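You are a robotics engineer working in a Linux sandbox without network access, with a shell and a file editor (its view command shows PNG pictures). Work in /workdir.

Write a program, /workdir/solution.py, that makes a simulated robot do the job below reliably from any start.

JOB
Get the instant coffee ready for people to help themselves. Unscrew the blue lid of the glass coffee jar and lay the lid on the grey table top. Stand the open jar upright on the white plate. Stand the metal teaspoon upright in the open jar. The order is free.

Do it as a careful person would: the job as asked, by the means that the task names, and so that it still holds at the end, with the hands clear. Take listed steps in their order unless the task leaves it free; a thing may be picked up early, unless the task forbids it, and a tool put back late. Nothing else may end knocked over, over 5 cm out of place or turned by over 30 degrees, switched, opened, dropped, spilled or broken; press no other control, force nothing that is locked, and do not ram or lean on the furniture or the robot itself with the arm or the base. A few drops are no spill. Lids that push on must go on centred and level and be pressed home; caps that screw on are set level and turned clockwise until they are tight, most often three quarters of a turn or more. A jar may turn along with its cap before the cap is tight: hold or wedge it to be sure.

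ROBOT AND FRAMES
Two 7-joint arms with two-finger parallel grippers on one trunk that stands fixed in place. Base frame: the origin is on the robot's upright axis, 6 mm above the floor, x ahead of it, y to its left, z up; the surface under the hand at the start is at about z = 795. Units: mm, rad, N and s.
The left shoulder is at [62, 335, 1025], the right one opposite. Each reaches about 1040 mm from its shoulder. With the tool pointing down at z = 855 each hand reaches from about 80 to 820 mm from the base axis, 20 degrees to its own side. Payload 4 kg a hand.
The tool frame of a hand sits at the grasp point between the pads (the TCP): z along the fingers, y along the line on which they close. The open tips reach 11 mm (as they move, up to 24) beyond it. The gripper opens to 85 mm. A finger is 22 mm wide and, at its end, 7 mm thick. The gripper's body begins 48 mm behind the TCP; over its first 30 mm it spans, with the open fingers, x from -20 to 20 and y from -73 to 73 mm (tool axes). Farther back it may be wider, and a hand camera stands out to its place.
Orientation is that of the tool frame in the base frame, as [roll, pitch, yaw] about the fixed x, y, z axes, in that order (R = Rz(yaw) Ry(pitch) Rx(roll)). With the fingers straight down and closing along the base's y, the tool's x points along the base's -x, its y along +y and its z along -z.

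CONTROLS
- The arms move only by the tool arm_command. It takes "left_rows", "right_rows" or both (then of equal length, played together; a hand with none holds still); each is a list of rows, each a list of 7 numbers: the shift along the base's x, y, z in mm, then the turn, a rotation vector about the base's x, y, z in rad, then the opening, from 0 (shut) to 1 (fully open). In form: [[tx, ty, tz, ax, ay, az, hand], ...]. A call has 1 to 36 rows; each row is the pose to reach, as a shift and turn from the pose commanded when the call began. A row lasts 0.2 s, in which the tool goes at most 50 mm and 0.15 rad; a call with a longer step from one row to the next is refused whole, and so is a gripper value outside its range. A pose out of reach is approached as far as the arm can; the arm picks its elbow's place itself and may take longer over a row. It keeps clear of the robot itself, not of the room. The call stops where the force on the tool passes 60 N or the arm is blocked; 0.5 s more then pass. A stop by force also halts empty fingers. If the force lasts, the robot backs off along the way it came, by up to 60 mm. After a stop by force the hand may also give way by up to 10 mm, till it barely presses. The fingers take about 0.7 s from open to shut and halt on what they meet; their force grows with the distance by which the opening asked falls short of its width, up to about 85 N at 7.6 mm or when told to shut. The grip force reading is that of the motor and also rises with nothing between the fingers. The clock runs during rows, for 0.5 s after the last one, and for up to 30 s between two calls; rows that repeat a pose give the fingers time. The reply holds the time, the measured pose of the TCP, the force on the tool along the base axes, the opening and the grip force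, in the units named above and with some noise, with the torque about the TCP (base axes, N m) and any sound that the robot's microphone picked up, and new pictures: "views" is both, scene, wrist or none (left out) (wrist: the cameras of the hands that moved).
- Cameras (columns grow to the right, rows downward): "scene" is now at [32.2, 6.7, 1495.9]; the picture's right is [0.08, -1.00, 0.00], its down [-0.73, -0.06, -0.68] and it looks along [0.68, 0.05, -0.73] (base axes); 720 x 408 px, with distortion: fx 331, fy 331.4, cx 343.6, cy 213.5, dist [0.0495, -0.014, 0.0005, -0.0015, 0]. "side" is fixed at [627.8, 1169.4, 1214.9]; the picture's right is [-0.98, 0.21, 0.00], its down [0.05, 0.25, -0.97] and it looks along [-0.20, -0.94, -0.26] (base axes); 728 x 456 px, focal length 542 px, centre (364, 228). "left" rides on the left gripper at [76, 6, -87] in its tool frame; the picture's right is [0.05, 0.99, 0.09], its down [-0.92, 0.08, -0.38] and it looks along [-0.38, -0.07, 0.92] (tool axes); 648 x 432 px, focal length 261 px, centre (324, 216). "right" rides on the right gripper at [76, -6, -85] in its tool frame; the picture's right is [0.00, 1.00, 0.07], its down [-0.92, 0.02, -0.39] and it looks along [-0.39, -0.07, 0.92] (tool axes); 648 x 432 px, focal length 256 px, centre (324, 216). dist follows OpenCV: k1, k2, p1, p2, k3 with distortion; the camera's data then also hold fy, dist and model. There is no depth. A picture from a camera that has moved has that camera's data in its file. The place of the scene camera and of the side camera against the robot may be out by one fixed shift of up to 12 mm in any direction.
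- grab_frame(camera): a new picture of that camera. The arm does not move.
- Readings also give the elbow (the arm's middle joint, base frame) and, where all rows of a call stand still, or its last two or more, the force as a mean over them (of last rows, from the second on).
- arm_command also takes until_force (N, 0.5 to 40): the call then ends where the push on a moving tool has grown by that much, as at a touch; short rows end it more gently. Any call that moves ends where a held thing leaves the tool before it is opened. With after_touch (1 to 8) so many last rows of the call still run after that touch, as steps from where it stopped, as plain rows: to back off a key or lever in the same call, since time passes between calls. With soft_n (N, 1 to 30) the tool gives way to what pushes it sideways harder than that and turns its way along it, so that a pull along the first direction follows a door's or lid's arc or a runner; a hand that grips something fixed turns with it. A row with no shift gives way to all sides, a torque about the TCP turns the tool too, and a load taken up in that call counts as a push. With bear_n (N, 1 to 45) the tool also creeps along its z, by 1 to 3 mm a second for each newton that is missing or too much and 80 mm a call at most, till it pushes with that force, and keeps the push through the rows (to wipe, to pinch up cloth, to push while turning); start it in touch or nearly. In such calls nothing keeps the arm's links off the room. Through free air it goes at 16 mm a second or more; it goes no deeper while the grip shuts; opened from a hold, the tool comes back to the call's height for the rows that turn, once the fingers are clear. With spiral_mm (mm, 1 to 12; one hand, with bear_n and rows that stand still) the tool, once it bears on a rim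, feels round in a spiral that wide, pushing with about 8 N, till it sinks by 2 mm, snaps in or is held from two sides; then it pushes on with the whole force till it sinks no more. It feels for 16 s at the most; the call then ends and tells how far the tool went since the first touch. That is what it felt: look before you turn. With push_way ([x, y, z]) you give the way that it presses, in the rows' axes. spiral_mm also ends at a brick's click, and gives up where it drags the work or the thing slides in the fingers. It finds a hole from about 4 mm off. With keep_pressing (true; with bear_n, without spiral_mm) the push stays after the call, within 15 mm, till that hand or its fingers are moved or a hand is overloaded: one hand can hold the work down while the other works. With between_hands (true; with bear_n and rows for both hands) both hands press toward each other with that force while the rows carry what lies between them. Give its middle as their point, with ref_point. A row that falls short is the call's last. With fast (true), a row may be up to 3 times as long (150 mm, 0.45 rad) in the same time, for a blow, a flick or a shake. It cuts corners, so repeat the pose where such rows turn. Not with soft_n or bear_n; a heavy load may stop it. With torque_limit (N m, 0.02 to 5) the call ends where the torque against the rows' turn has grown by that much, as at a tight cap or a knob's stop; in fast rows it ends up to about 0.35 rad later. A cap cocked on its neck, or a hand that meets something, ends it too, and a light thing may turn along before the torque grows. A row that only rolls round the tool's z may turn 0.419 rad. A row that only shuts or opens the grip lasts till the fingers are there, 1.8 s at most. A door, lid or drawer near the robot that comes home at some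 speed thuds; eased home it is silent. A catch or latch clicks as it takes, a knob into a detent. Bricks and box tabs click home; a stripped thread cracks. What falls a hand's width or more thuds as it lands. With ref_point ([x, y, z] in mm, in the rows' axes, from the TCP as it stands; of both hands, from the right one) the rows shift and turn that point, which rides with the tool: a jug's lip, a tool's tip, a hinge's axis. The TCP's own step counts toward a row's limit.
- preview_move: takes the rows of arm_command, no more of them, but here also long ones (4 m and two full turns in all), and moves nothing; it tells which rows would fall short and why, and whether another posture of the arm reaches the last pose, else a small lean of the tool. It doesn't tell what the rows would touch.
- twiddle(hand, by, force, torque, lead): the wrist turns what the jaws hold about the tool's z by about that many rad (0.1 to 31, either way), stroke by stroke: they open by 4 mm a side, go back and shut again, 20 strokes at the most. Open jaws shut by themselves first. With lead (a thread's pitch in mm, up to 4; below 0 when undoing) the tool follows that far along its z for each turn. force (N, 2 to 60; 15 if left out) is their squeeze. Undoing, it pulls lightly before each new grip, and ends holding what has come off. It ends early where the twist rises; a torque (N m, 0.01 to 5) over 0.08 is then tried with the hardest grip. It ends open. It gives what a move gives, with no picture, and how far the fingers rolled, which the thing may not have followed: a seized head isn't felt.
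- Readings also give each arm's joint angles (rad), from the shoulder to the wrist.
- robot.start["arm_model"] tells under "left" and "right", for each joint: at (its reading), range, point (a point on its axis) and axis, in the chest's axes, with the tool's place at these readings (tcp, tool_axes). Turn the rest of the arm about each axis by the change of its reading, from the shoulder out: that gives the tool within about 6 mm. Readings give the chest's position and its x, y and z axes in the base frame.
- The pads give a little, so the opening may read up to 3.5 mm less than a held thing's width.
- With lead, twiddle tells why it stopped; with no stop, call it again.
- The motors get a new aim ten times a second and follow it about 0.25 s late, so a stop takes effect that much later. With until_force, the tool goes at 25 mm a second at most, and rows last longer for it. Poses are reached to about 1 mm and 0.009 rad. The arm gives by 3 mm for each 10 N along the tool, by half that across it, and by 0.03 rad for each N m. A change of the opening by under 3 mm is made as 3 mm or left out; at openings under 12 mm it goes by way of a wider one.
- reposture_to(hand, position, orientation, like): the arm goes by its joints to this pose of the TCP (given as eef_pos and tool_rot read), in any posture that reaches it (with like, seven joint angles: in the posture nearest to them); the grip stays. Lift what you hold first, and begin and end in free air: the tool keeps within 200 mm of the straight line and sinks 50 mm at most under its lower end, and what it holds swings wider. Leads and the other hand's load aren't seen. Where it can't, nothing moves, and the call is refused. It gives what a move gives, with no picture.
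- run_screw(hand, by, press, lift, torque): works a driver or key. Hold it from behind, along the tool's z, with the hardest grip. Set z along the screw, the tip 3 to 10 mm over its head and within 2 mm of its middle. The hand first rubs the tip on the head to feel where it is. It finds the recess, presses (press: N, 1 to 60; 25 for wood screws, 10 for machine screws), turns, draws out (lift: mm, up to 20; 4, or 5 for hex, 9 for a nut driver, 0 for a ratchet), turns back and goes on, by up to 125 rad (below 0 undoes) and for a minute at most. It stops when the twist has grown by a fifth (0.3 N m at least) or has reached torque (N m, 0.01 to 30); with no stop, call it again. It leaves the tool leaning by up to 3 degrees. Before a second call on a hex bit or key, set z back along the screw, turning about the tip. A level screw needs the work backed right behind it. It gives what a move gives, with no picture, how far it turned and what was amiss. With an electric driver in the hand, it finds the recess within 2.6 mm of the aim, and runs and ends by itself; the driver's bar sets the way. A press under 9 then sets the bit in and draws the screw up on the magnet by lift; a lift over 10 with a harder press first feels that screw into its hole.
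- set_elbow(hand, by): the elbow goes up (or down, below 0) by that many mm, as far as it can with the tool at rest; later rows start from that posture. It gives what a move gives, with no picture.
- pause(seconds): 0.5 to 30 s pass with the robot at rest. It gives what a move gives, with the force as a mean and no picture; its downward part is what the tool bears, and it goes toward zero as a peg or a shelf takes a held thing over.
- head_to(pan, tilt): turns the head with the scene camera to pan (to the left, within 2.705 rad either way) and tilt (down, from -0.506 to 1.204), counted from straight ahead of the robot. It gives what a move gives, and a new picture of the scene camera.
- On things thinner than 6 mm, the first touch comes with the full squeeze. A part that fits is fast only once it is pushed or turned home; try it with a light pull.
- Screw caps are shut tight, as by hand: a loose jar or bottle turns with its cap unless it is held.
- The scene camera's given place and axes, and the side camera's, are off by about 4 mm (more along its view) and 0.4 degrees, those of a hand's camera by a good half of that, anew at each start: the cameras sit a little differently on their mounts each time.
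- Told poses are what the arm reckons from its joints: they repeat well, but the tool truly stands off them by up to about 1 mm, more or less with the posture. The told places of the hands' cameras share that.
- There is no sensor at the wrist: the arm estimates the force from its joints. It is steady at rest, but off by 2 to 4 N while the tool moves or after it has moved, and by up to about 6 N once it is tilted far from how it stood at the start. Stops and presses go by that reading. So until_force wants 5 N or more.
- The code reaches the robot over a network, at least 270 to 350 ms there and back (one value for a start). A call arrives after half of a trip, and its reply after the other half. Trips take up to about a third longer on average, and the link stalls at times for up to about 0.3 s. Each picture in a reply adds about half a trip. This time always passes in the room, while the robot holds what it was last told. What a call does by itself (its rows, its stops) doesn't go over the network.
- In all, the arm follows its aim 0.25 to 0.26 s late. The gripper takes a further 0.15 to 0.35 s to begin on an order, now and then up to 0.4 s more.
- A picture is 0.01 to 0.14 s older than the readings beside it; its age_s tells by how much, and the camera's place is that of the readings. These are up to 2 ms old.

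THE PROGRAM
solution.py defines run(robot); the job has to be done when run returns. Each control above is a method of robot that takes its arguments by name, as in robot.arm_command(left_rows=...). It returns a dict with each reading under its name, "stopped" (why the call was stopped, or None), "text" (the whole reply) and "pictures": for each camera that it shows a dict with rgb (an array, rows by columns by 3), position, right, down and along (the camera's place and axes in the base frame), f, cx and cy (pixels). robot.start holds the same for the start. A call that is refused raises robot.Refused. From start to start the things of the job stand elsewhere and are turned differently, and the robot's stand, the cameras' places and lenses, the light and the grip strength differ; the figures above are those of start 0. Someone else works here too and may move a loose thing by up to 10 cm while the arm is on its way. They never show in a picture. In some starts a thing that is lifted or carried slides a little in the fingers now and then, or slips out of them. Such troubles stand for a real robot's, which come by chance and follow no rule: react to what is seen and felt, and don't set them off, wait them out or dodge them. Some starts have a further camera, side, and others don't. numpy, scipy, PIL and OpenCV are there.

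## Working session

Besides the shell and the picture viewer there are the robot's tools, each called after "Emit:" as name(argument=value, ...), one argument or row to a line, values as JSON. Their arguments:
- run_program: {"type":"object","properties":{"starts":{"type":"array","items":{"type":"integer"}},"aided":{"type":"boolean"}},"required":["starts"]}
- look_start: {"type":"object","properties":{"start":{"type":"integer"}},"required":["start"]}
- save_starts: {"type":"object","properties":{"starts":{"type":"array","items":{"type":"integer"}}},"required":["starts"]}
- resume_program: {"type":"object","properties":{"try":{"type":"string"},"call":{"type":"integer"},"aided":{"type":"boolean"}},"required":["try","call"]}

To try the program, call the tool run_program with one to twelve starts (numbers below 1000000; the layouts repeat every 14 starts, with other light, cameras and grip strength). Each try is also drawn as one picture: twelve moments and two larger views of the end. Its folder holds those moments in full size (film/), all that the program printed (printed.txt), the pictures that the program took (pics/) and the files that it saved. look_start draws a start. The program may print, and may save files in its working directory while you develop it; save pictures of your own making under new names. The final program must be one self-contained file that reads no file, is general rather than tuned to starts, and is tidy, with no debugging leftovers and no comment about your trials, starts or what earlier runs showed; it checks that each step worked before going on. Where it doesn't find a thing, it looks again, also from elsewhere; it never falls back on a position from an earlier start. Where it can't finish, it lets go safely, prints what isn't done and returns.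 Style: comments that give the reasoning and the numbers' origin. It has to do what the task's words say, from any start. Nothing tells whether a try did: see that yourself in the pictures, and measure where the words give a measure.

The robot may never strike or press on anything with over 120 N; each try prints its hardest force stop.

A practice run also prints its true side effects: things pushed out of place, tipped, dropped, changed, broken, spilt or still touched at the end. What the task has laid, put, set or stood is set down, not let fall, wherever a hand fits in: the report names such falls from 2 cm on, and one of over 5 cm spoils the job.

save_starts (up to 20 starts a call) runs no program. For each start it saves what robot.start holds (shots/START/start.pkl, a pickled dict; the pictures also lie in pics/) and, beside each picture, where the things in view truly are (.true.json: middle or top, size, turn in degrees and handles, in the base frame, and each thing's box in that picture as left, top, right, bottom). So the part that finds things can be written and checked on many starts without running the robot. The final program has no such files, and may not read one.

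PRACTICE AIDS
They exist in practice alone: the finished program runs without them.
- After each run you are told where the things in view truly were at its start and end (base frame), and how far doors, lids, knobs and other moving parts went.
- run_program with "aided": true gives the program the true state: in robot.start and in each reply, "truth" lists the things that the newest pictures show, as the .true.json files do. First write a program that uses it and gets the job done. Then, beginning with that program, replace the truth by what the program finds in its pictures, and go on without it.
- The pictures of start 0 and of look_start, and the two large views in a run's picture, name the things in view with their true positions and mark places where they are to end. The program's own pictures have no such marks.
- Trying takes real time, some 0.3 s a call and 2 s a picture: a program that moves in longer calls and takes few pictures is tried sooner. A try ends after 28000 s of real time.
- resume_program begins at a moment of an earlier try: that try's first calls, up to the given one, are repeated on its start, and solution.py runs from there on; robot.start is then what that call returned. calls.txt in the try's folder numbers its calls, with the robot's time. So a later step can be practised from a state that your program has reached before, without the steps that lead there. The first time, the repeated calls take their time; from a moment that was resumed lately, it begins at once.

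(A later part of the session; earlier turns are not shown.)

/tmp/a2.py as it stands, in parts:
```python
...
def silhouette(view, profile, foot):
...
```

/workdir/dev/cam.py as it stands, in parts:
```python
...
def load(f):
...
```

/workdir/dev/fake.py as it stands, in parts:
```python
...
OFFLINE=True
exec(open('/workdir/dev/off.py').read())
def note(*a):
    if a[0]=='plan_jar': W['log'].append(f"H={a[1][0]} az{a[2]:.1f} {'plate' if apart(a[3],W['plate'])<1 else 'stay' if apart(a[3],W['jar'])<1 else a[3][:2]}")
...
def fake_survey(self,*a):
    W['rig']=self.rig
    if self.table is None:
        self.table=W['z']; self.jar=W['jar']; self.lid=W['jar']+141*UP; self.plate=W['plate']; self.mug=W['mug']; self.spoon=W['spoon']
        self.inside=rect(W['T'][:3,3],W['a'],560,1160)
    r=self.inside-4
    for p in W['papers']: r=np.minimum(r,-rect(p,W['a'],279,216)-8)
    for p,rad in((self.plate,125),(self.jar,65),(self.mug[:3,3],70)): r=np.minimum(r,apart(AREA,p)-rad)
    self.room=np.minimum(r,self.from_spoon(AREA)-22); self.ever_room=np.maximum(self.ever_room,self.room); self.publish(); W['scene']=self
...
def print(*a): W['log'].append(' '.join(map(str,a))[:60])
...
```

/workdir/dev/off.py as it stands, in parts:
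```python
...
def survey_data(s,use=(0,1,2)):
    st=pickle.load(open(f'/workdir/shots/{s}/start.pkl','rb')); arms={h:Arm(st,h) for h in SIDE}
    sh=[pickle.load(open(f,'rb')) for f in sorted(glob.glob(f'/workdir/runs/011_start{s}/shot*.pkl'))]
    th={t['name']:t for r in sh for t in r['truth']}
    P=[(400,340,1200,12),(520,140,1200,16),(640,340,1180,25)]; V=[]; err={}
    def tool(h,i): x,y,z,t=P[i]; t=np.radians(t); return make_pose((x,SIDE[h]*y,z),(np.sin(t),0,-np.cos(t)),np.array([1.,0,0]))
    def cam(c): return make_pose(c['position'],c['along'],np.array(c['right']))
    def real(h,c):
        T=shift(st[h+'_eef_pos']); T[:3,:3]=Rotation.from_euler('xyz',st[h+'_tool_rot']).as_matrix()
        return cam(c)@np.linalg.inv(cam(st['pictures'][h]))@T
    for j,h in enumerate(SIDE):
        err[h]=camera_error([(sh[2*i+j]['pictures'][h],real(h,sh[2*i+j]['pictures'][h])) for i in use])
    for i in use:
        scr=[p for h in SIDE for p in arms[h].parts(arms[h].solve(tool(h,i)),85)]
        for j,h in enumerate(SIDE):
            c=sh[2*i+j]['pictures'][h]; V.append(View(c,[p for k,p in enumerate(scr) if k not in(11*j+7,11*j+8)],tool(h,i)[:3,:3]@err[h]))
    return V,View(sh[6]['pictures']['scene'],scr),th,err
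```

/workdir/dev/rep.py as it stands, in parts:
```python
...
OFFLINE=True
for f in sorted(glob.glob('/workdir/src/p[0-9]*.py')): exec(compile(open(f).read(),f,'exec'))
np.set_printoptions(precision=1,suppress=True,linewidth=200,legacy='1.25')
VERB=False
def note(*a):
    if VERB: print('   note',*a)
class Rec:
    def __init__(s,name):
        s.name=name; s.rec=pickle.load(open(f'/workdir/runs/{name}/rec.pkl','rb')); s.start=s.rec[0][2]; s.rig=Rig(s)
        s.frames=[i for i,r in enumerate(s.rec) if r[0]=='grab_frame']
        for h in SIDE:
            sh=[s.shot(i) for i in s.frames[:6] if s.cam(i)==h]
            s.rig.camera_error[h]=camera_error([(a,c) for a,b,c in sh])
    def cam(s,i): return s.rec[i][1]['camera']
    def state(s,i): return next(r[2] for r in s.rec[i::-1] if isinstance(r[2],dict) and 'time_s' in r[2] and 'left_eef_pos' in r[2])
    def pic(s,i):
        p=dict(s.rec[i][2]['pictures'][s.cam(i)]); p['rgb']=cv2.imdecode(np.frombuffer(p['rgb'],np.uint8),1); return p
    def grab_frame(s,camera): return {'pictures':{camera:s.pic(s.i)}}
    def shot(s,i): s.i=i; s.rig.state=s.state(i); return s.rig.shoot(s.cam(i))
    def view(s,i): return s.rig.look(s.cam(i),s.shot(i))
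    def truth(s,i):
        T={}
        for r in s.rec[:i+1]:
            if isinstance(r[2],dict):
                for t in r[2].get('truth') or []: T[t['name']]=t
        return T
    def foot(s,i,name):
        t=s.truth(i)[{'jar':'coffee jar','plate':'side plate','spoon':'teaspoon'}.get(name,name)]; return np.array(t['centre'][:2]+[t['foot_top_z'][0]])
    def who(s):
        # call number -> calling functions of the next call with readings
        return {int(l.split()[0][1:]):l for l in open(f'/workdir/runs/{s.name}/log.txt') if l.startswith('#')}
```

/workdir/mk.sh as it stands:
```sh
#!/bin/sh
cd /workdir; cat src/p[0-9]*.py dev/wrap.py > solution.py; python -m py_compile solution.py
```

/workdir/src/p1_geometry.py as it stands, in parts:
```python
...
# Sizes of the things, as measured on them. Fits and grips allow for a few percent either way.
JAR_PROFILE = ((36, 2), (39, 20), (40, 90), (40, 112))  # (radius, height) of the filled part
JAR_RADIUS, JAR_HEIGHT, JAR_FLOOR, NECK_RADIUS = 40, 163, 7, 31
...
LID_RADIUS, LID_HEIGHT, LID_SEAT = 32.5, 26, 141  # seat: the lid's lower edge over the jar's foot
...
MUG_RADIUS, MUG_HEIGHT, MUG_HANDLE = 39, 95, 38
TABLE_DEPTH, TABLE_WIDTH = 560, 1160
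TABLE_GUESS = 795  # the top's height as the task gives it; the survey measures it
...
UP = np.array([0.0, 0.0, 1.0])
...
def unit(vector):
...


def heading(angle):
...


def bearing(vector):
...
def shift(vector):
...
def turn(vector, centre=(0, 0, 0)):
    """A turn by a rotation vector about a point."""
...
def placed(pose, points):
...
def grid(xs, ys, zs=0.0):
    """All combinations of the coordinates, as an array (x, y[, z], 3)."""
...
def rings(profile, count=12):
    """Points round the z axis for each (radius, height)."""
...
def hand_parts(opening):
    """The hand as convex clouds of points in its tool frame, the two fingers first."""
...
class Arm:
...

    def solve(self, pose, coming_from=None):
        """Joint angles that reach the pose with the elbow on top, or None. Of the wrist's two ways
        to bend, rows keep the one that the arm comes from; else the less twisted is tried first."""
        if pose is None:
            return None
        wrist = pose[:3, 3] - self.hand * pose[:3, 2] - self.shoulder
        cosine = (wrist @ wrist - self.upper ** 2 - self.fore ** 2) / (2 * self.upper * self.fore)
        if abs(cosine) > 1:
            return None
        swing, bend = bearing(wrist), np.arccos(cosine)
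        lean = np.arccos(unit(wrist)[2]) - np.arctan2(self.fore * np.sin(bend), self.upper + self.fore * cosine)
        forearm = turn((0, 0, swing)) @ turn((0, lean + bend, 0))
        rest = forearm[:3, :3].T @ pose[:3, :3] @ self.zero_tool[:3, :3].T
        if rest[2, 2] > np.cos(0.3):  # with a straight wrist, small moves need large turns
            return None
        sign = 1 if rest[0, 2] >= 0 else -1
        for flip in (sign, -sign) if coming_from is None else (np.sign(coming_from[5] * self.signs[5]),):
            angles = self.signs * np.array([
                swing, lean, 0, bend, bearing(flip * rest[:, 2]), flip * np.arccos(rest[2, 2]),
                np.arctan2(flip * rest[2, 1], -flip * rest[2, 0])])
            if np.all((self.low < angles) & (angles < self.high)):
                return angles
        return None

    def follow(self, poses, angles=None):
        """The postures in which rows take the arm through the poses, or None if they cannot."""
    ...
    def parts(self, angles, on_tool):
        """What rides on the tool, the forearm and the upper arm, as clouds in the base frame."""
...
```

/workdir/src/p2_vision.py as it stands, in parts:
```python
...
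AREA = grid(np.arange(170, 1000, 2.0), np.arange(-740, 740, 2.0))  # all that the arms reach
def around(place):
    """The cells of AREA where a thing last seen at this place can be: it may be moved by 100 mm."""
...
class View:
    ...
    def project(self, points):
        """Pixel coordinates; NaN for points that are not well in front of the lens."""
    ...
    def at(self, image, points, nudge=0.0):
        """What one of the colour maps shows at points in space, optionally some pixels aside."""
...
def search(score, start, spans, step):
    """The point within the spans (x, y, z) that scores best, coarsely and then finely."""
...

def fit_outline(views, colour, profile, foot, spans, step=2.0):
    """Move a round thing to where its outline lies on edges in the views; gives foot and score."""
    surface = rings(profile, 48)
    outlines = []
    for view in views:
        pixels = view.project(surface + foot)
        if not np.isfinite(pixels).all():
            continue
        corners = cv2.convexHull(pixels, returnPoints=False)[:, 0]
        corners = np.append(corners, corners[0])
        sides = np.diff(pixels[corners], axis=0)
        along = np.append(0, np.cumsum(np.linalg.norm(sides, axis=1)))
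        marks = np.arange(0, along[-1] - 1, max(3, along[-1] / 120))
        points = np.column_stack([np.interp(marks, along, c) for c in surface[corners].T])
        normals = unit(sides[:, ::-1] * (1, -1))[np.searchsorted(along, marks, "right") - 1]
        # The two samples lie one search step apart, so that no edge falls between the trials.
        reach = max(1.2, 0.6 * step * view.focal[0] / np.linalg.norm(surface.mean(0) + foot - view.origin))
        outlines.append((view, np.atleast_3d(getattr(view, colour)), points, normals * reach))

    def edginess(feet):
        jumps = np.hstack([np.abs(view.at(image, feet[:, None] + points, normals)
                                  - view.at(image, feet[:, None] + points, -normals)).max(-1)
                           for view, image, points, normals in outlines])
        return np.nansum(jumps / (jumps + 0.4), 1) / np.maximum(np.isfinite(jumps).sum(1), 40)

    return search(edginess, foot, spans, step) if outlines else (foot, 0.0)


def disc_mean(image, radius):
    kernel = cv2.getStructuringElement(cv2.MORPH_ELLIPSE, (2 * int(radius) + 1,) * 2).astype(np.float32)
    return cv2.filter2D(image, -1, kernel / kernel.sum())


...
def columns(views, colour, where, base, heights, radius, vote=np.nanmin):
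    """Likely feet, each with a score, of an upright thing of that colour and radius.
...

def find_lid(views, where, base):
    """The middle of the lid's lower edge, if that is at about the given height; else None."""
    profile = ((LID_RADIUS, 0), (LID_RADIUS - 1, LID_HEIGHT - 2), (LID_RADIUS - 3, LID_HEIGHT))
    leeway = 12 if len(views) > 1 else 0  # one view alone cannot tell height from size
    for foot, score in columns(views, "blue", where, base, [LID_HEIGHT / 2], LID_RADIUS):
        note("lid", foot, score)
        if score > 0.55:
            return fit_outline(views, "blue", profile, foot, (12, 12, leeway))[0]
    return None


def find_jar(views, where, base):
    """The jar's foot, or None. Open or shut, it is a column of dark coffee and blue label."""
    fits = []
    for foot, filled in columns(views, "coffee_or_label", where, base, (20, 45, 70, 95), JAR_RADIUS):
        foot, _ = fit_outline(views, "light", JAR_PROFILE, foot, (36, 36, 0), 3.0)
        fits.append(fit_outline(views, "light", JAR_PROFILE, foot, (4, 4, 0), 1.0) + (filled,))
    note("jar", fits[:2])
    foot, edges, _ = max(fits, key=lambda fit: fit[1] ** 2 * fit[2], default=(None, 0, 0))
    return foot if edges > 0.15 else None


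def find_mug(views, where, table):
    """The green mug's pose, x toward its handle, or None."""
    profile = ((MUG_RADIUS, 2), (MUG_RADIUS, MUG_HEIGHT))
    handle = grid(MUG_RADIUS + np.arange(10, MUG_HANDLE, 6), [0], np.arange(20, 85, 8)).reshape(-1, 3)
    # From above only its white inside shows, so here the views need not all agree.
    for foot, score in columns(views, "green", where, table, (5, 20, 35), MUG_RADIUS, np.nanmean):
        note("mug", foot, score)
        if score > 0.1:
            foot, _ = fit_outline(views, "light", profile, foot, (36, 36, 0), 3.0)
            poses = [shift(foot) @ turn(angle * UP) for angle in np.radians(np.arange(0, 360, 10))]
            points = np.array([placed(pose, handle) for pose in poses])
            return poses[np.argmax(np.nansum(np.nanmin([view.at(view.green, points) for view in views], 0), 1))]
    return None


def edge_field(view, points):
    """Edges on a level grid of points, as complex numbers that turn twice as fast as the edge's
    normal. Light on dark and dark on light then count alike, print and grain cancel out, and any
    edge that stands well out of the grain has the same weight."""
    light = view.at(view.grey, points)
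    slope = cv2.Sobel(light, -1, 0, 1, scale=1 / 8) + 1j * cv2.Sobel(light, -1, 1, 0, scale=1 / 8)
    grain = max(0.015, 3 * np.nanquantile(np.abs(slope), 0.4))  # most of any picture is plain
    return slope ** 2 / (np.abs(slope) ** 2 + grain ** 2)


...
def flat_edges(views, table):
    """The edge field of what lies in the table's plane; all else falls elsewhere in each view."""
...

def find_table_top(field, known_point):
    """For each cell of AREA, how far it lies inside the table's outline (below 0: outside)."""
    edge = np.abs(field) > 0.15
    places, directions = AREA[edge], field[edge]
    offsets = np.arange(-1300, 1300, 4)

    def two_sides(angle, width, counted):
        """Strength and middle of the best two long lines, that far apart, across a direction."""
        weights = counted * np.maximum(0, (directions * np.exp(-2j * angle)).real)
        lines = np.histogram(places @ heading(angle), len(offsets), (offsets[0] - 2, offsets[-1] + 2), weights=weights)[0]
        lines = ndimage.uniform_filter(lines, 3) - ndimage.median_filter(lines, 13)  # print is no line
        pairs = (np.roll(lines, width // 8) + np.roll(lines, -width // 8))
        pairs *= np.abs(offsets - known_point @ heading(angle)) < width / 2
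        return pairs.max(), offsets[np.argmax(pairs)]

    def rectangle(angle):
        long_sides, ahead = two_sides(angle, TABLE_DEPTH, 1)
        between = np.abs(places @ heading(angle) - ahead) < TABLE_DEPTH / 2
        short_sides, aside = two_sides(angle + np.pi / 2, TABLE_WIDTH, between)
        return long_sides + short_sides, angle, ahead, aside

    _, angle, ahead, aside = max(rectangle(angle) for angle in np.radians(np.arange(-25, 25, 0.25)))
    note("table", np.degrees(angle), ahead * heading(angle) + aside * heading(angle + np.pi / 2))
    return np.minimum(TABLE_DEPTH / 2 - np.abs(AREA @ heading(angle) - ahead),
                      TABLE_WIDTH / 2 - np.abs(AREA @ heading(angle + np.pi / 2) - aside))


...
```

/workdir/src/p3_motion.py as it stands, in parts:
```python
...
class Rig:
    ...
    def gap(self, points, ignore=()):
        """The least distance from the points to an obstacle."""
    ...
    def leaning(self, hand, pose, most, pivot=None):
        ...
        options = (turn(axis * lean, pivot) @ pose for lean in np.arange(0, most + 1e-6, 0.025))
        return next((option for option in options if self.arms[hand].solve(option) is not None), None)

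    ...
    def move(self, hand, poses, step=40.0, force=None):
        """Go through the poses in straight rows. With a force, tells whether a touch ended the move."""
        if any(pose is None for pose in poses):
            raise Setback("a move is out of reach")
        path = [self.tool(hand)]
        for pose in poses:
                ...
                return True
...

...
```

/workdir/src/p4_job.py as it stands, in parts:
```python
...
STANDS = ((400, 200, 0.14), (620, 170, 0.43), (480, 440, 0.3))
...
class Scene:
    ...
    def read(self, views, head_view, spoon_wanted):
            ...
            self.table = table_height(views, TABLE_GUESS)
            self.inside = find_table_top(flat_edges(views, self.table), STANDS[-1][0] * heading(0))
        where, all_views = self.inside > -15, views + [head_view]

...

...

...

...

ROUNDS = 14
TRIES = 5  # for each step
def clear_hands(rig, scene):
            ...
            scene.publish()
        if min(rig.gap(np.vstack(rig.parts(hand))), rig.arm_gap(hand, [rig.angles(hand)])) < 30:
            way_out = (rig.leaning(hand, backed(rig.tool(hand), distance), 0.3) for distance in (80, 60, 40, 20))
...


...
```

```bash
cd /workdir && python - <<'EOF'
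import re
p='src/p2_vision.py'; s=open(p).read()
a=s.index('def fit_outline'); b=s.index('def disc_mean')
s=s[:a]+'''def silhouette(view, profile, foot):
    """Up to 120 points round the outline of a round thing, from its foot, with outward normals in pixels."""
    surface = rings(profile, 48)
    pixels = view.project(surface + foot)
    corners = cv2.convexHull(pixels, returnPoints=False)[:, 0]
    corners = np.append(corners, corners[0])
    sides = np.diff(pixels[corners], axis=0)
    along = np.append(0, np.cumsum(np.linalg.norm(sides, axis=1)))
    marks = np.arange(0, along[-1] - 1, max(3, along[-1] / 120))
    points = np.column_stack([np.interp(marks, along, c) for c in surface[corners].T])
    radii, heights = np.transpose(profile)
    points[:, :2] = unit(points[:, :2]) * np.interp(points[:, 2:], heights, radii)  # a hull spans a waist
    return points, unit(sides[:, ::-1] * (1, -1))[np.searchsorted(along, marks, "right") - 1]


def fit_outline(views, colour, profile, foot, stages):
    """Move a round thing, by stages of (spans, step), to where its colour ends at its outline and
    lighter ground begins. Gives its foot and a score."""
    def score(feet):
        values = []
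        for view, points, outward in outlines:
            def drop(image, reach):
                inside, outside = (view.at(image, feet[:, None] + points, n * outward) for n in (-reach, reach))
                return inside - outside

            lighter = np.maximum(-drop(view.light, 1).min(-1), 0)
            shade = getattr(view, colour)
            values.append(lighter / (lighter + 0.4) + 0.3 * (drop(shade, 1) + drop(shade, 4)))
        # An outline that is partly hidden must not win by what little shows of it.
        return np.nansum(np.hstack(values), 1) / np.maximum(np.isfinite(np.hstack(values)).sum(1), fullest)

    for spans, step in stages:
        outlines = []
        for view in views:
            if np.isfinite(view.project(rings(profile, 48) + foot)).all():
                points, normals = silhouette(view, profile, foot)
                # The two samples lie one search step apart, so that no edge falls between the trials.
                pixels = 0.6 * step * view.focal[0] / np.linalg.norm(points.mean(0) + foot - view.origin)
                outlines.append((view, points, normals * max(1.2, pixels)))
        if not outlines:
            return foot, 0.0
        fullest = 0.9 * max(len(points) for _, points, _ in outlines)
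        foot, best = search(score, foot, spans, step)
    return foot, best


'''+s[b:]
a=s.index('def find_lid'); b=s.index('def edge_field')
s=s[:a]+'''def find_lid(views, where, base):
    """The middle of the lid's lower edge, if that is at about the given height; else None."""
    profile = ((LID_RADIUS, 0), (LID_RADIUS - 1, LID_HEIGHT - 2), (LID_RADIUS - 3, LID_HEIGHT))
    leeway = 12 if len(views) > 1 else 0  # one view alone cannot tell height from size
    for foot, score in columns(views, "blue", where, base, [LID_HEIGHT / 2], LID_RADIUS):
        note("lid", foot, score)
        if score > 0.55:
            return fit_outline(views, "blue", profile, foot, [((12, 12, leeway), 3.0), ((2, 2, leeway / 6), 2.0)])[0]
    return None


FOOT_SEARCH = (((66, 66, 0), 6.0), ((10, 10, 0), 2.0))  # along one line of sight, a column is 60 mm out


def find_jar(views, where, base):
    """The jar's foot, or None. Open or shut, it is a column of dark coffee and blue label."""
    fits = [fit_outline(views, "coffee_or_label", JAR_PROFILE, foot, FOOT_SEARCH) + (filled,)
            for foot, filled in columns(views, "coffee_or_label", where, base, (20, 45, 70, 95), JAR_RADIUS)]
    note("jar", fits[:3])
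    foot, outline, _ = max(fits, key=lambda fit: fit[1] ** 3 * fit[2], default=(None, 0, 0))
    return foot if outline > 0.3 else None


def find_mug(views, where, table):
    """The green mug's pose, x toward its handle, or None."""
    profile = ((MUG_RADIUS, 2), (MUG_RADIUS, MUG_HEIGHT))
    handle = grid(MUG_RADIUS + np.arange(10, MUG_HANDLE, 6), [0], np.arange(20, 85, 8)).reshape(-1, 3)
    # From above only its white inside shows, so here the views need not all agree.
    for foot, score in columns(views, "green", where, table, (5, 20, 35), MUG_RADIUS, np.nanmean):
        note("mug", foot, score)
        if score > 0.1:
            foot, _ = fit_outline(views, "green", profile, foot, FOOT_SEARCH)
            poses = [shift(foot) @ turn(angle * UP) for angle in np.radians(np.arange(0, 360, 10))]
            points = np.array([placed(pose, handle) for pose in poses])
            return poses[np.argmax(np.nansum(np.nanmin([view.at(view.green, points) for view in views], 0), 1))]
    return None


'''+s[b:]
open(p,'w').write(s)
p='src/p1_geometry.py'; s=open(p).read()
s=s.replace("JAR_PROFILE = ((36, 2), (39, 20), (40, 90), (40, 112))  # (radius, height) of the filled part","JAR_PROFILE = ((34, 3), (38, 10), (38.5, 38), (35, 60), (38.5, 88), (38.5, 110))  # the coffee's (radius, height)")
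open(p,'w').write(s)
p='dev/off.py'; s=open(p).read()
s=s.replace("arms[h].solve(tool(h,i)),85)","arms[h].solve(tool(h,i)),hand_parts(85))")
s+='''
VERB=False
def _f(x):
    if isinstance(x,(float,np.floating)): return '%.2f'%x
    if isinstance(x,(list,tuple)): return '('+' '.join(map(_f,x))+')'
    return str(x)
def note(*a):
    if VERB: print('   note',*map(_f,a))
def tfoot(t): return np.array(t['centre'][:2]+[t['foot_top_z'][0]])
'''
open(p,'w').write(s)
p='dev/rep.py'; s=open(p).read()
a=s.index('for f in sorted'); b=s.index('class Rec')
s=s[:a]+"exec(open('/workdir/dev/off.py').read())\n"+s[b:]
s+='''
    def surveys(s):
        F=s.frames; return [F[k-6:k+1] for k in range(6,len(F)) if s.cam(F[k])=='scene']
'''
open(p,'w').write(s)
EOF
cat > /tmp/a.py <<'EOF'
exec(open('/workdir/dev/rep.py').read())
VERB=True
for n,ii in (('012_start0',(21,23)),('012_start3',(20,73,147,149))):
    R=Rec(n)
    for i in ii:
        f=R.foot(i,'jar'); print(n,i,find_jar([R.view(i)],around(f),f[2])-f)
for i in (82,121):
    f=R.foot(i,'lid'); print(i,find_lid([R.view(i)],around(f),f[2]),f)
for s in range(12):
    V,H,th,err=survey_data(s); z=th['sorting table top']['top'][2]; W=np.ones(AREA.shape[:2],bool); t0=time.time()
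    j=find_jar(V+[H],W,z); VERB=False; m=find_mug(V+[H],W,z); l=find_lid(V,around(j),z+141); VERB=True
    mt=tfoot(th['mug']); print(s,'jar',j-tfoot(th['coffee jar']),'lid',l-tfoot(th['lid']),'mug',placed(m,(19,0,0))-mt,round(np.degrees(bearing(m[:,0]))),th['mug']['yaw'],round(time.time()-t0,1))
EOF
python /tmp/a.py
```

```text
   note jar (([737.  65. 794.] 0.58 0.48) ([722.   50.5 794. ] 0.31 0.05))
012_start0 21 [-1.  1.  0.]
   note jar (([736.5  64.  794. ] 0.57 0.50))
012_start0 23 [-1.5  0.   0. ]
   note jar (([490. 113. 801.] 0.63 0.60))
012_start3 20 [ 0. -2.  0.]
   note jar (([490.5 114.5 801. ] 0.64 0.60) ([387.5 124.5 801. ] 0.12 0.11))
012_start3 73 [ 0.5 -0.5  0. ]
   note jar (([ 363. -111.  807.] 0.54 0.49) ([ 194.5 -140.5  807. ] 0.25 0.20) ([ 195.  -140.5  807. ] 0.26 0.15))
012_start3 147 [ 0. -2.  0.]
   note jar (([ 363. -110.  807.] 0.49 0.53) ([ 290.  -138.5  807. ] 0.21 0.30))
012_start3 149 [ 0. -1.  0.]
   note lid [ 326. -132.  949.] 0.90
82 [ 327.5 -139.   949. ] [ 327. -138.  949.]
   note lid [554. 240. 805.] 0.91
121 [559.5 237.8 805. ] [558. 238. 805.]
   note jar (([735.   64.5 795. ] 0.60 0.41) ([ 210.5 -302.   795. ] 0.25 0.38) ([735.5 775.  795. ] 0.33 0.34))
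0 jar [-3.   0.5  1. ] lid [-1.5  0.2  1. ] mug [-0.5 -4.   1. ] -90 -92.0 1.3
   note jar (([572.5 146.5 803. ] 0.57 0.42) ([949.  689.5 803. ] 0.35 0.39) ([727. 700. 803.] 0.35 0.29))
1 jar [ 0.5 -0.5  0. ] lid [0.  0.  1.2] mug [-2.  -3.9  0. ] -70 -64.0 1.4
   note jar (([645.5  50.5 808. ] 0.49 0.42) ([205.  281.5 808. ] 0.27 0.30) ([932.5 691.  808. ] 0.32 0.14))
2 jar [ 2.5 -1.5  0. ] lid [ 0.2  2.  -1.2] mug [1.5 1.5 0. ] -30 -37.0 1.3
   note jar (([489.  111.5 801. ] 0.59 0.53) ([ 176. -404.  801.] 0.29 0.44) ([213.5  14.  801. ] 0.18 0.37))
3 jar [-1.  -3.5  0. ] lid [ 0.5 -0.5  0. ] mug [-2.   1.4  0. ] 70 65.0 1.2
   note jar (([ 677.5 -153.5  808. ] 0.66 0.49) ([970.5 681.  808. ] 0.34 0.32) ([742.5 704.  808. ] 0.34 0.31))
4 jar [-0.5  0.5  0. ] lid [-0.8 -1.5  1.5] mug [ 3.5 25.   0. ] 120 -135.0 1.5
   note jar (([437. 225. 799.] 0.54 0.45) ([ 190.  -389.5  799. ] 0.24 0.37) ([209.5 228.5 799. ] 0.23 0.32))
5 jar [ 1. -1.  0.] lid [ 0.5 -0.5 -1. ] mug [0.3 3.7 0. ] 80 81.0 1.3
   note jar (([192.  388.5 808. ] 0.25 0.40) ([741. -44. 808.] 0.56 0.39) ([ 175. -401.  808.] 0.27 0.34))
6 jar [-2.  3.  1.] lid [-1.   0.  -1.2] mug [2.  0.5 1. ] -30 -36.0 1.4
   note jar (([ 191.5 -403.5  800. ] 0.27 0.41) ([756.  739.5 800. ] 0.38 0.33) ([642.  -28.5 800. ] 0.42 0.33))
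7 jar [4.  3.5 0. ] lid [ 1.8 -0.8 -0.8] mug [ 3.5 -3.5  0. ] -150 -148.0 1.2
   note jar (([ 758.5 -215.5  790. ] 0.48 0.49) ([186.5 394.5 790. ] 0.27 0.42) ([760.5 624.5 790. ] 0.29 0.26))
8 jar [1.5 3.5 0. ] lid [-1.  -1.  -3.8] mug [-1.  -0.5  0. ] -150 -144.0 1.5
   note jar (([632. -62. 790.] 0.52 0.38) ([963.  709.5 790. ] 0.47 0.33) ([730.  714.5 790. ] 0.36 0.27))
9 jar [0. 3. 0.] lid [-0.2  0.2 -2.2] mug [ 1.9 -1.2  0. ] -140 -136.0 1.3
   note jar (([ 726.  -101.5  800. ] 0.59 0.50) ([212.  203.5 800. ] 0.24 0.41) ([ 261.  -380.5  800. ] 0.31 0.29))
10 jar [2.  3.5 1. ] lid [0.5 1.5 0.8] mug [-13.6  33.7   1. ] 140 -87.0 1.4
   note jar (([ 194.5 -247.   796. ] 0.29 0.49) ([893.5 745.5 796. ] 0.26 0.38) ([713.5  46.5 796. ] 0.50 0.38))
11 jar [ 0.5 -0.5  0. ] lid [ 0.8 -0.2  0.8] mug [ 2.  -5.9  0. ] -70 -71.0 1.4
```

```bash
cd /workdir && cat > /tmp/mkf.py <<'EOF'
exec(open('/workdir/dev/rep.py').read())
D=[]
for s in range(12):
    V,H,th,err=survey_data(s); t=th['sorting table top']; D.append((f'011_{s}',flat_edges(V,t['top'][2]).astype(np.complex64),t))
for n in ('012_start0','012_start3'):
    R=Rec(n); ii=R.surveys()[0]; V=[R.view(i) for i in ii[:6]]; t=R.truth(ii[-1])['sorting table top']; D.append((n,flat_edges(V,t['top'][2]).astype(np.complex64),t))
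pickle.dump(D,open('/tmp/fields.pkl','wb'))
EOF
python /tmp/mkf.py; cat > /tmp/a.py <<'EOF'
exec(open('/workdir/dev/rep.py').read())
VERB=True; ims=[]
for n,f,t in pickle.load(open('/tmp/fields.pkl','rb')):
    ins=find_table_top(f,480*heading(0)); print(n,t['top'],(t['yaw']%180)-90)
    im=np.repeat((np.clip(np.nan_to_num(np.abs(f),nan=.1)*2,0,1)*255).astype(np.uint8)[...,None],3,-1); im[np.abs(ins)<1.2]=(0,0,255); ims.append(im[::-1,::-1])
cv2.imwrite('/tmp/a.png',np.vstack([np.hstack([ims[12],ims[13]]),np.hstack([ims[1],ims[7]])]))
EOF
python /tmp/a.py
```

```text
   note table 4.50 [539.5  78.6   0. ]
011_0 [524.0, 60.0, 795.0] 5.0
   note table 0.25 [480.1 -25.9   0. ]
011_1 [462.0, -41.0, 803.0] 1.0
   note table -6.75 [522.  -13.5   0. ]
011_2 [502.0, -31.0, 808.0] -6.0
   note table -5.00 [523.3  14.5   0. ]
011_3 [542.0, -1.0, 801.0] -5.0
   note table -1.25 [ 473.4 -126.4    0. ]
011_4 [457.0, -55.0, 808.0] -1.0
   note table -3.25 [586.6  98.9   0. ]
011_5 [597.0, -17.0, 799.0] -3.0
   note table -3.25 [549.2  77.    0. ]
011_6 [529.0, 14.0, 808.0] -3.0
   note table 0.75 [ 565.6 -120.6    0. ]
011_7 [543.0, -26.0, 800.0] 1.0
   note table -3.25 [480.6  -3.3   0. ]
011_8 [496.0, -26.0, 790.0] -4.0
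   note table -0.75 [472.2   9.8   0. ]
011_9 [454.0, -9.0, 790.0] -1.0
   note table 5.00 [ 639.6 -104.7    0. ]
011_10 [621.0, -125.0, 800.0] 5.0
   note table 5.75 [511.4 111.8   0. ]
011_11 [492.0, 92.0, 796.0] 5.0
   note table 4.75 [539.5  76.9   0. ]
012_start0 [524.0, 60.0, 795.0] 5.0
   note table -5.25 [ 514.1 -131.6    0. ]
012_start3 [542.0, -1.0, 801.0] -5.0
```

View /tmp/a.png

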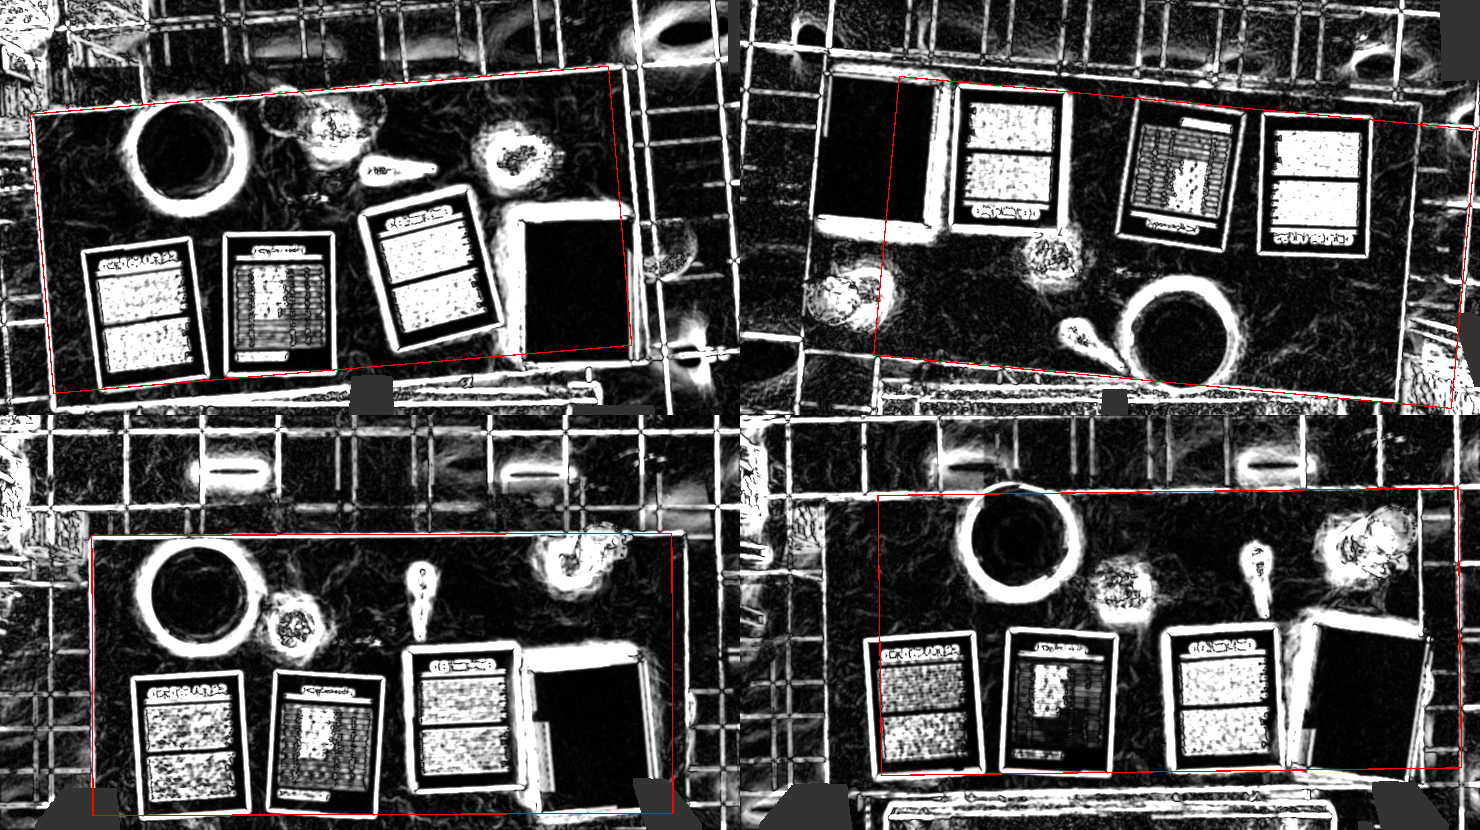

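```bash
cd /workdir && sed -i 's/TABLE_DEPTH, TABLE_WIDTH = 560, 1160/TABLE_DEPTH, TABLE_WIDTH = 600, 1200/' src/p1_geometry.py && sed -i 's/560,1160/600,1200/' dev/fake.py && python /tmp/a.py | paste - -
```

```text
   note table 4.50 [521.1  57.1   0. ]	011_0 [524.0, 60.0, 795.0] 5.0
   note table 0.00 [668. -40.   0.]	011_1 [462.0, -41.0, 803.0] 1.0
   note table -6.50 [503.9 -29.2   0. ]	011_2 [502.0, -31.0, 808.0] -6.0
   note table -5.00 [545.8  -3.6   0. ]	011_3 [542.0, -1.0, 801.0] -5.0
   note table -1.25 [454.8 -57.9   0. ]	011_4 [457.0, -55.0, 808.0] -1.0
   note table -2.75 [600.5  79.3   0. ]	011_5 [597.0, -17.0, 799.0] -3.0
   note table -3.25 [525.7  14.2   0. ]	011_6 [529.0, 14.0, 808.0] -3.0
   note table 0.75 [548.4 -28.8   0. ]	011_7 [543.0, -26.0, 800.0] 1.0
   note table -3.75 [495.5 -24.5   0. ]	011_8 [496.0, -26.0, 790.0] -4.0
   note table -0.75 [451.9  -9.9   0. ]	011_9 [454.0, -9.0, 790.0] -1.0
   note table 5.25 [ 622.3 -127.6    0. ]	011_10 [621.0, -125.0, 800.0] 5.0
   note table 5.75 [493.1  93.9   0. ]	011_11 [492.0, 92.0, 796.0] 5.0
   note table 4.75 [520.9  59.3   0. ]	012_start0 [524.0, 60.0, 795.0] 5.0
   note table -5.25 [542.1  -1.6   0. ]	012_start3 [542.0, -1.0, 801.0] -5.0
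```

```bash
cd /workdir && cat > /tmp/mkf.py <<'EOF'
exec(open('/workdir/dev/rep.py').read())
D=[]
def F(V,t): return np.array([edge_field(v,AREA+(t['top'][2]+1)*UP) for v in V]).astype(np.complex64)
for s in range(12):
    V,H,th,err=survey_data(s); t=th['sorting table top']; D.append((f'011_{s}',F(V+[H],t),t))
for n in ('012_start0','012_start3'):
    R=Rec(n); ii=R.surveys()[0]; V=[R.view(i) for i in ii]; t=R.truth(ii[-1])['sorting table top']; D.append((n,F(V,t),t))
pickle.dump(D,open('/tmp/fields.pkl','wb'))
EOF
python /tmp/mkf.py; cat > /tmp/a.py <<'EOF'
exec(open('/workdir/dev/rep.py').read())
ims=[]
def cons(Fs,mode):
    h=Fs[:6]
    med=ndimage.gaussian_filter(np.nanmedian(h.real, 0) + 1j * np.nanmedian(h.imag, 0), 1)
    if mode=='med': return med
    sup=[]
    for k,f in enumerate(Fs):
        g=ndimage.gaussian_filter(np.nan_to_num(f.real),1); n=5 if k<6 else 17
        sup.append(np.where(np.isfinite(f),np.where(med.real>0,ndimage.maximum_filter(g,n),ndimage.maximum_filter(-g,n)),np.nan))
    sup=np.clip(sup,0,1)
    if mode=='min': return med/np.abs(med)*np.minimum(np.abs(med),np.nanmin(sup,0))
    if mode=='minh': return med/np.abs(med)*np.minimum(np.abs(med),np.nanmin(sup[:6],0))
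    if mode=='head': return med*np.sqrt(np.nan_to_num(sup[6],nan=.3))
    if mode=='sum': return ndimage.gaussian_filter(np.nansum(h,0)/np.maximum(np.isfinite(h).sum(0),4),1)
def margins(field,t):
    ang0=np.radians((t['yaw']%180)-90); c=np.array(t['top'])
    edge = np.abs(field) > 0.1
    places, directions = AREA[edge], field[edge]
    offsets = np.arange(-1300, 1300, 4); out=[]
    for k,width in enumerate((600,1200)):
        g=b=0
        for angle in (np.radians(np.arange(-12,12,.25)) if k==0 else [best]):
            a=angle+k*np.pi/2
            cnt=1 if k==0 else np.abs((places-c)@heading(angle))<300
            w=cnt*np.maximum(0,(directions*np.exp(-2j*a)).real)
            lines = np.histogram(places @ heading(a), len(offsets), (offsets[0] - 2, offsets[-1] + 2), weights=w)[0]
            lines = ndimage.uniform_filter(lines, 3) - ndimage.median_filter(lines, 13)
            pairs=(np.roll(lines,width//8)+np.roll(lines,-width//8))*(np.abs(offsets-480*np.cos(a))<width/2)
            ok=(np.abs(offsets-c@heading(a))<20)&(abs(angle-ang0)<.04)
            if (pairs*ok).max()>g and k==0: best=angle
            g=max(g,(pairs*ok).max()); b=max(b,(pairs*~ok).max())
        out.append(round(float(g/b),2))
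    return out
for n,Fs,t in pickle.load(open('/tmp/fields.pkl','rb')):
    print(n,*[(m,margins(cons(Fs,m),t)) for m in ('med','min','minh','head','sum')])
EOF
python /tmp/a.py
```

```text
011_0 ('med', [4.57, 3.75]) ('min', [3.9, 3.91]) ('minh', [4.64, 3.92]) ('head', [4.88, 2.96]) ('sum', [3.51, 1.89])
011_1 ('med', [0.7, 1.73]) ('min', [1.62, 1.62]) ('minh', [0.77, 1.78]) ('head', [1.32, 1.56]) ('sum', [1.85, 1.35])
011_2 ('med', [3.32, 1.66]) ('min', [3.13, 2.34]) ('minh', [3.16, 2.34]) ('head', [3.06, 1.79]) ('sum', [2.46, 1.12])
011_3 ('med', [2.18, 1.86]) ('min', [1.78, 2.06]) ('minh', [1.81, 2.16]) ('head', [1.77, 1.62]) ('sum', [1.86, 1.16])
011_4 ('med', [1.28, 1.88]) ('min', [2.93, 3.09]) ('minh', [1.11, 1.91]) ('head', [3.26, 3.95]) ('sum', [2.18, 2.58])
011_5 ('med', [3.06, 0.75]) ('min', [4.76, 1.65]) ('minh', [3.04, 0.71]) ('head', [3.86, 1.24]) ('sum', [2.51, 1.09])
011_6 ('med', [2.2, 1.25]) ('min', [2.39, 1.46]) ('minh', [2.63, 1.24]) ('head', [2.17, 1.45]) ('sum', [1.24, 0.8])
011_7 ('med', [2.06, 1.19]) ('min', [2.16, 1.31]) ('minh', [2.14, 1.44]) ('head', [1.99, 1.07]) ('sum', [1.33, 0.88])
011_8 ('med', [2.94, 1.74]) ('min', [3.12, 1.69]) ('minh', [2.94, 1.84]) ('head', [3.33, 1.86]) ('sum', [1.88, 1.69])
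011_9 ('med', [1.61, 2.86]) ('min', [3.84, 5.82]) ('minh', [1.74, 3.75]) ('head', [3.34, 5.31]) ('sum', [3.89, 2.62])
011_10 ('med', [2.79, 2.21]) ('min', [2.71, 1.76]) ('minh', [2.81, 2.07]) ('head', [3.08, 1.8]) ('sum', [2.06, 1.13])
011_11 ('med', [2.95, 3.58]) ('min', [3.96, 3.72]) ('minh', [3.89, 3.38]) ('head', [4.19, 3.49]) ('sum', [3.32, 3.09])
012_start0 ('med', [2.86, 1.36]) ('min', [2.85, 1.52]) ('minh', [2.9, 1.45]) ('head', [2.98, 1.62]) ('sum', [3.48, 1.29])
012_start3 ('med', [1.95, 1.46]) ('min', [1.92, 2.0]) ('minh', [2.03, 1.53]) ('head', [1.88, 1.83]) ('sum', [1.64, 1.38])
```

```bash
cd /workdir && cat > ed.py <<'EOF'
def sub(p,*pairs):
    s=open('/workdir/'+p).read()
    for a,b in zip(pairs[::2],pairs[1::2]):
        assert s.count(a)==1,(s.count(a),a); s=s.replace(a,b)
    open('/workdir/'+p,'w').write(s)
def block(p,a,b,new):
    s=open('/workdir/'+p).read(); i=s.index(a); j=s.index(b,i+1) if b else len(s)
    open('/workdir/'+p,'w').write(s[:i]+new+s[j:])
EOF
python - <<'EOF'
from ed import *
sub('src/p2_vision.py','''def find_table_top(field, known_point):
    """For each cell of AREA, how far it lies inside the table's outline (below 0: outside)."""
    edge = np.abs(field) > 0.15
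    places, directions = AREA[edge], field[edge]
''','''def find_table_top(views, head_view, table, known_point):
    """For each cell of AREA, how far it lies inside the table's outline (below 0: outside)."""
    field = flat_edges(views, table)
    strength = np.abs(field)
    # The floor's joints can coincide in two views, so an edge counts only as much as every view
    # shows it nearby: within 4 mm, or within 16 mm for the head's camera.
    for view, size in [(view, 5) for view in views] + [(head_view, 17)]:
        own = ndimage.gaussian_filter(edge_field(view, AREA + table * UP).real, 1)
        along, across = (ndimage.maximum_filter(np.nan_to_num(sign * own, nan=1), size) for sign in (1, -1))
        strength = np.minimum(strength, np.where(field.real > 0, along, across))
    edge = strength > 0.1
    places, directions = AREA[edge], (strength * field / np.abs(field))[edge]
''')
sub('src/p1_geometry.py','def solve(self, pose, coming_from=None):','def solve(self, pose, coming_from=None, any_roll=False):',
'if np.all((self.low < angles) & (angles < self.high)):','if np.all(((self.low < angles) & (angles < self.high))[:6 if any_roll else 7]):')
sub('src/p3_motion.py','self.arms[hand].solve(option) is not None','self.arms[hand].solve(option, any_roll=True) is not None')
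sub('src/p4_job.py','find_table_top(flat_edges(views, self.table), STANDS[-1][0] * heading(0))','find_table_top(views, head_view, self.table, STANDS[-1][0] * heading(0))',
'''    if any(pose is None for pose in poses):
        return None
    along''','''    if rig.arms[hand].follow(poses) is None:
        return None
    along''',
'if min(rig.gap(np.vstack(rig.parts(hand))), rig','if min(rig.gap(np.vstack(rig.parts(hand)[:-1])), rig',
'ROUNDS = 14','ROUNDS = 6')
EOF
./mk.sh; python dev/fake.py "range(0,4)" v
```

```text
0 J[227.4  43.7] P[ 249.2 -151.2] S[380.2 109.2]@13 M[237.6 470.6] n58 2s H=l az-2.2 plate | A=l lean0.00 beta0 | Done
1 J[ 724.1 -196.1] P[751.3 247.1] S[ 738.6 -289.1]@33 M[ 730.7 -506.3] n61 2s H=r az0.9 [650. 100.] | A=r lean0.00 beta0 | Done
2 J[ 649.3 -156.5] P[625.3 128.6] S[ 558. -182.]@-92 M[ 649.  -433.6] n59 2s H=r az1.0 plate | A=r lean0.00 beta0 | Done
3 J[ 687.7 -141.8] P[729.1 172.5] S[ 704.9 -302. ]@-125 M[ 661. -569.] n55 2s H=l az-1.1 stay | A=r lean0.00 beta0 | Done
```

Emit:
run_program(
  starts=[0,3],
  aided=true,
)

```text
start 0: the program ran to its end; ended at 360 s after 139 calls; force stops 0; side effects: the hand isn't clear of coffee jar; picture: runs/013_start0/film.png
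truly, at the start (base frame, mm): coffee jar middle [738.0, 64.0, 876.0], turned -178.0 degrees; sorting table top top [524.0, 60.0, 795.0], turned -85.0 degrees; side plate middle [694.0, 361.0, 804.0], turned 163.0 degrees; teaspoon middle [661.0, -61.0, 802.0], turned 92.0 degrees; original contract middle [461.0, -126.0, 796.0], turned -76.0 degrees; requisition form middle [394.0, 180.0, 795.0], its own corners [[253.0, 287.0, 795.0], [255.0, 71.0, 795.0], [534.0, 74.0, 795.0], [532.0, 290.0, 795.0]], 100% lying open; lid middle [738.0, 64.0, 948.0], turned -178.0 degrees
truly, at the end (base frame, mm): coffee jar middle [684.0, 359.0, 882.0], turned 164.0 degrees; sorting table top top [524.0, 60.0, 795.0], turned -85.0 degrees; side plate middle [694.0, 361.0, 804.0], turned 163.0 degrees; teaspoon middle [661.0, -61.0, 802.0], turned 92.0 degrees; lid middle [684.0, 359.0, 954.0], turned 164.0 degrees; circular middle [372.0, 449.0, 795.0], its own corners [[220.0, 538.0, 795.0], [248.0, 324.0, 795.0], [525.0, 361.0, 795.0], [496.0, 575.0, 795.0]], 100% lying open; requisition form middle [394.0, 180.0, 795.0], its own corners [[253.0, 287.0, 795.0], [255.0, 71.0, 795.0], [534.0, 74.0, 795.0], [532.0, 290.0, 795.0]], 100% lying open
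Setback: the lid is not where it was
Setback: stopped in row 4 (right hand): the arm was blocked; the commanded pose is now the measured one
Setback: stopped in row 4 (right hand): the arm was blocked; the commanded pose is now the measured one
Setback: the right hand fell short of its aim
Setback: the right hand fell short of its aim
Setback: the right hand fell short of its aim
Not done: the lid does not lie on the table top; the jar does not stand open on the plate; the spoon does not stand in the jar
calls 139 real 558 cpu 48

start 3: the program ran to its end; ended at 437 s after 161 calls; force stops 0; side effects: none; picture: runs/013_start3/film.png
truly, at the start (base frame, mm): coffee jar middle [490.0, 115.0, 883.0], turned 179.0 degrees; sorting table top top [542.0, -1.0, 801.0], turned 85.0 degrees; side plate middle [325.0, -136.0, 811.0], turned -96.0 degrees; teaspoon middle [304.0, 31.0, 808.0], turned 53.0 degrees; lid middle [490.0, 115.0, 955.0], turned -124.0 degrees
truly, at the end (base frame, mm): coffee jar middle [325.0, -138.0, 889.0], turned -150.0 degrees; sorting table top top [542.0, -1.0, 801.0], turned 85.0 degrees; side plate middle [325.0, -136.0, 811.0], turned -96.0 degrees; teaspoon middle [321.0, -134.0, 892.0], turned 125.0 degrees; mug middle [421.0, 503.0, 849.0], turned 65.0 degrees; circular middle [627.0, -410.0, 801.0], its own corners [[763.0, -523.0, 801.0], [770.0, -307.0, 801.0], [491.0, -297.0, 801.0], [484.0, -513.0, 801.0]], 100% lying open; blank paper block middle [692.0, 455.0, 816.0], turned 85.0 degrees
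Setback: the jar is not where it was
Setback: the jar is not where it was
Setback: the jar is not where it was
Not done: the jar does not stand open on the plate
calls 161 real 736 cpu 40
```

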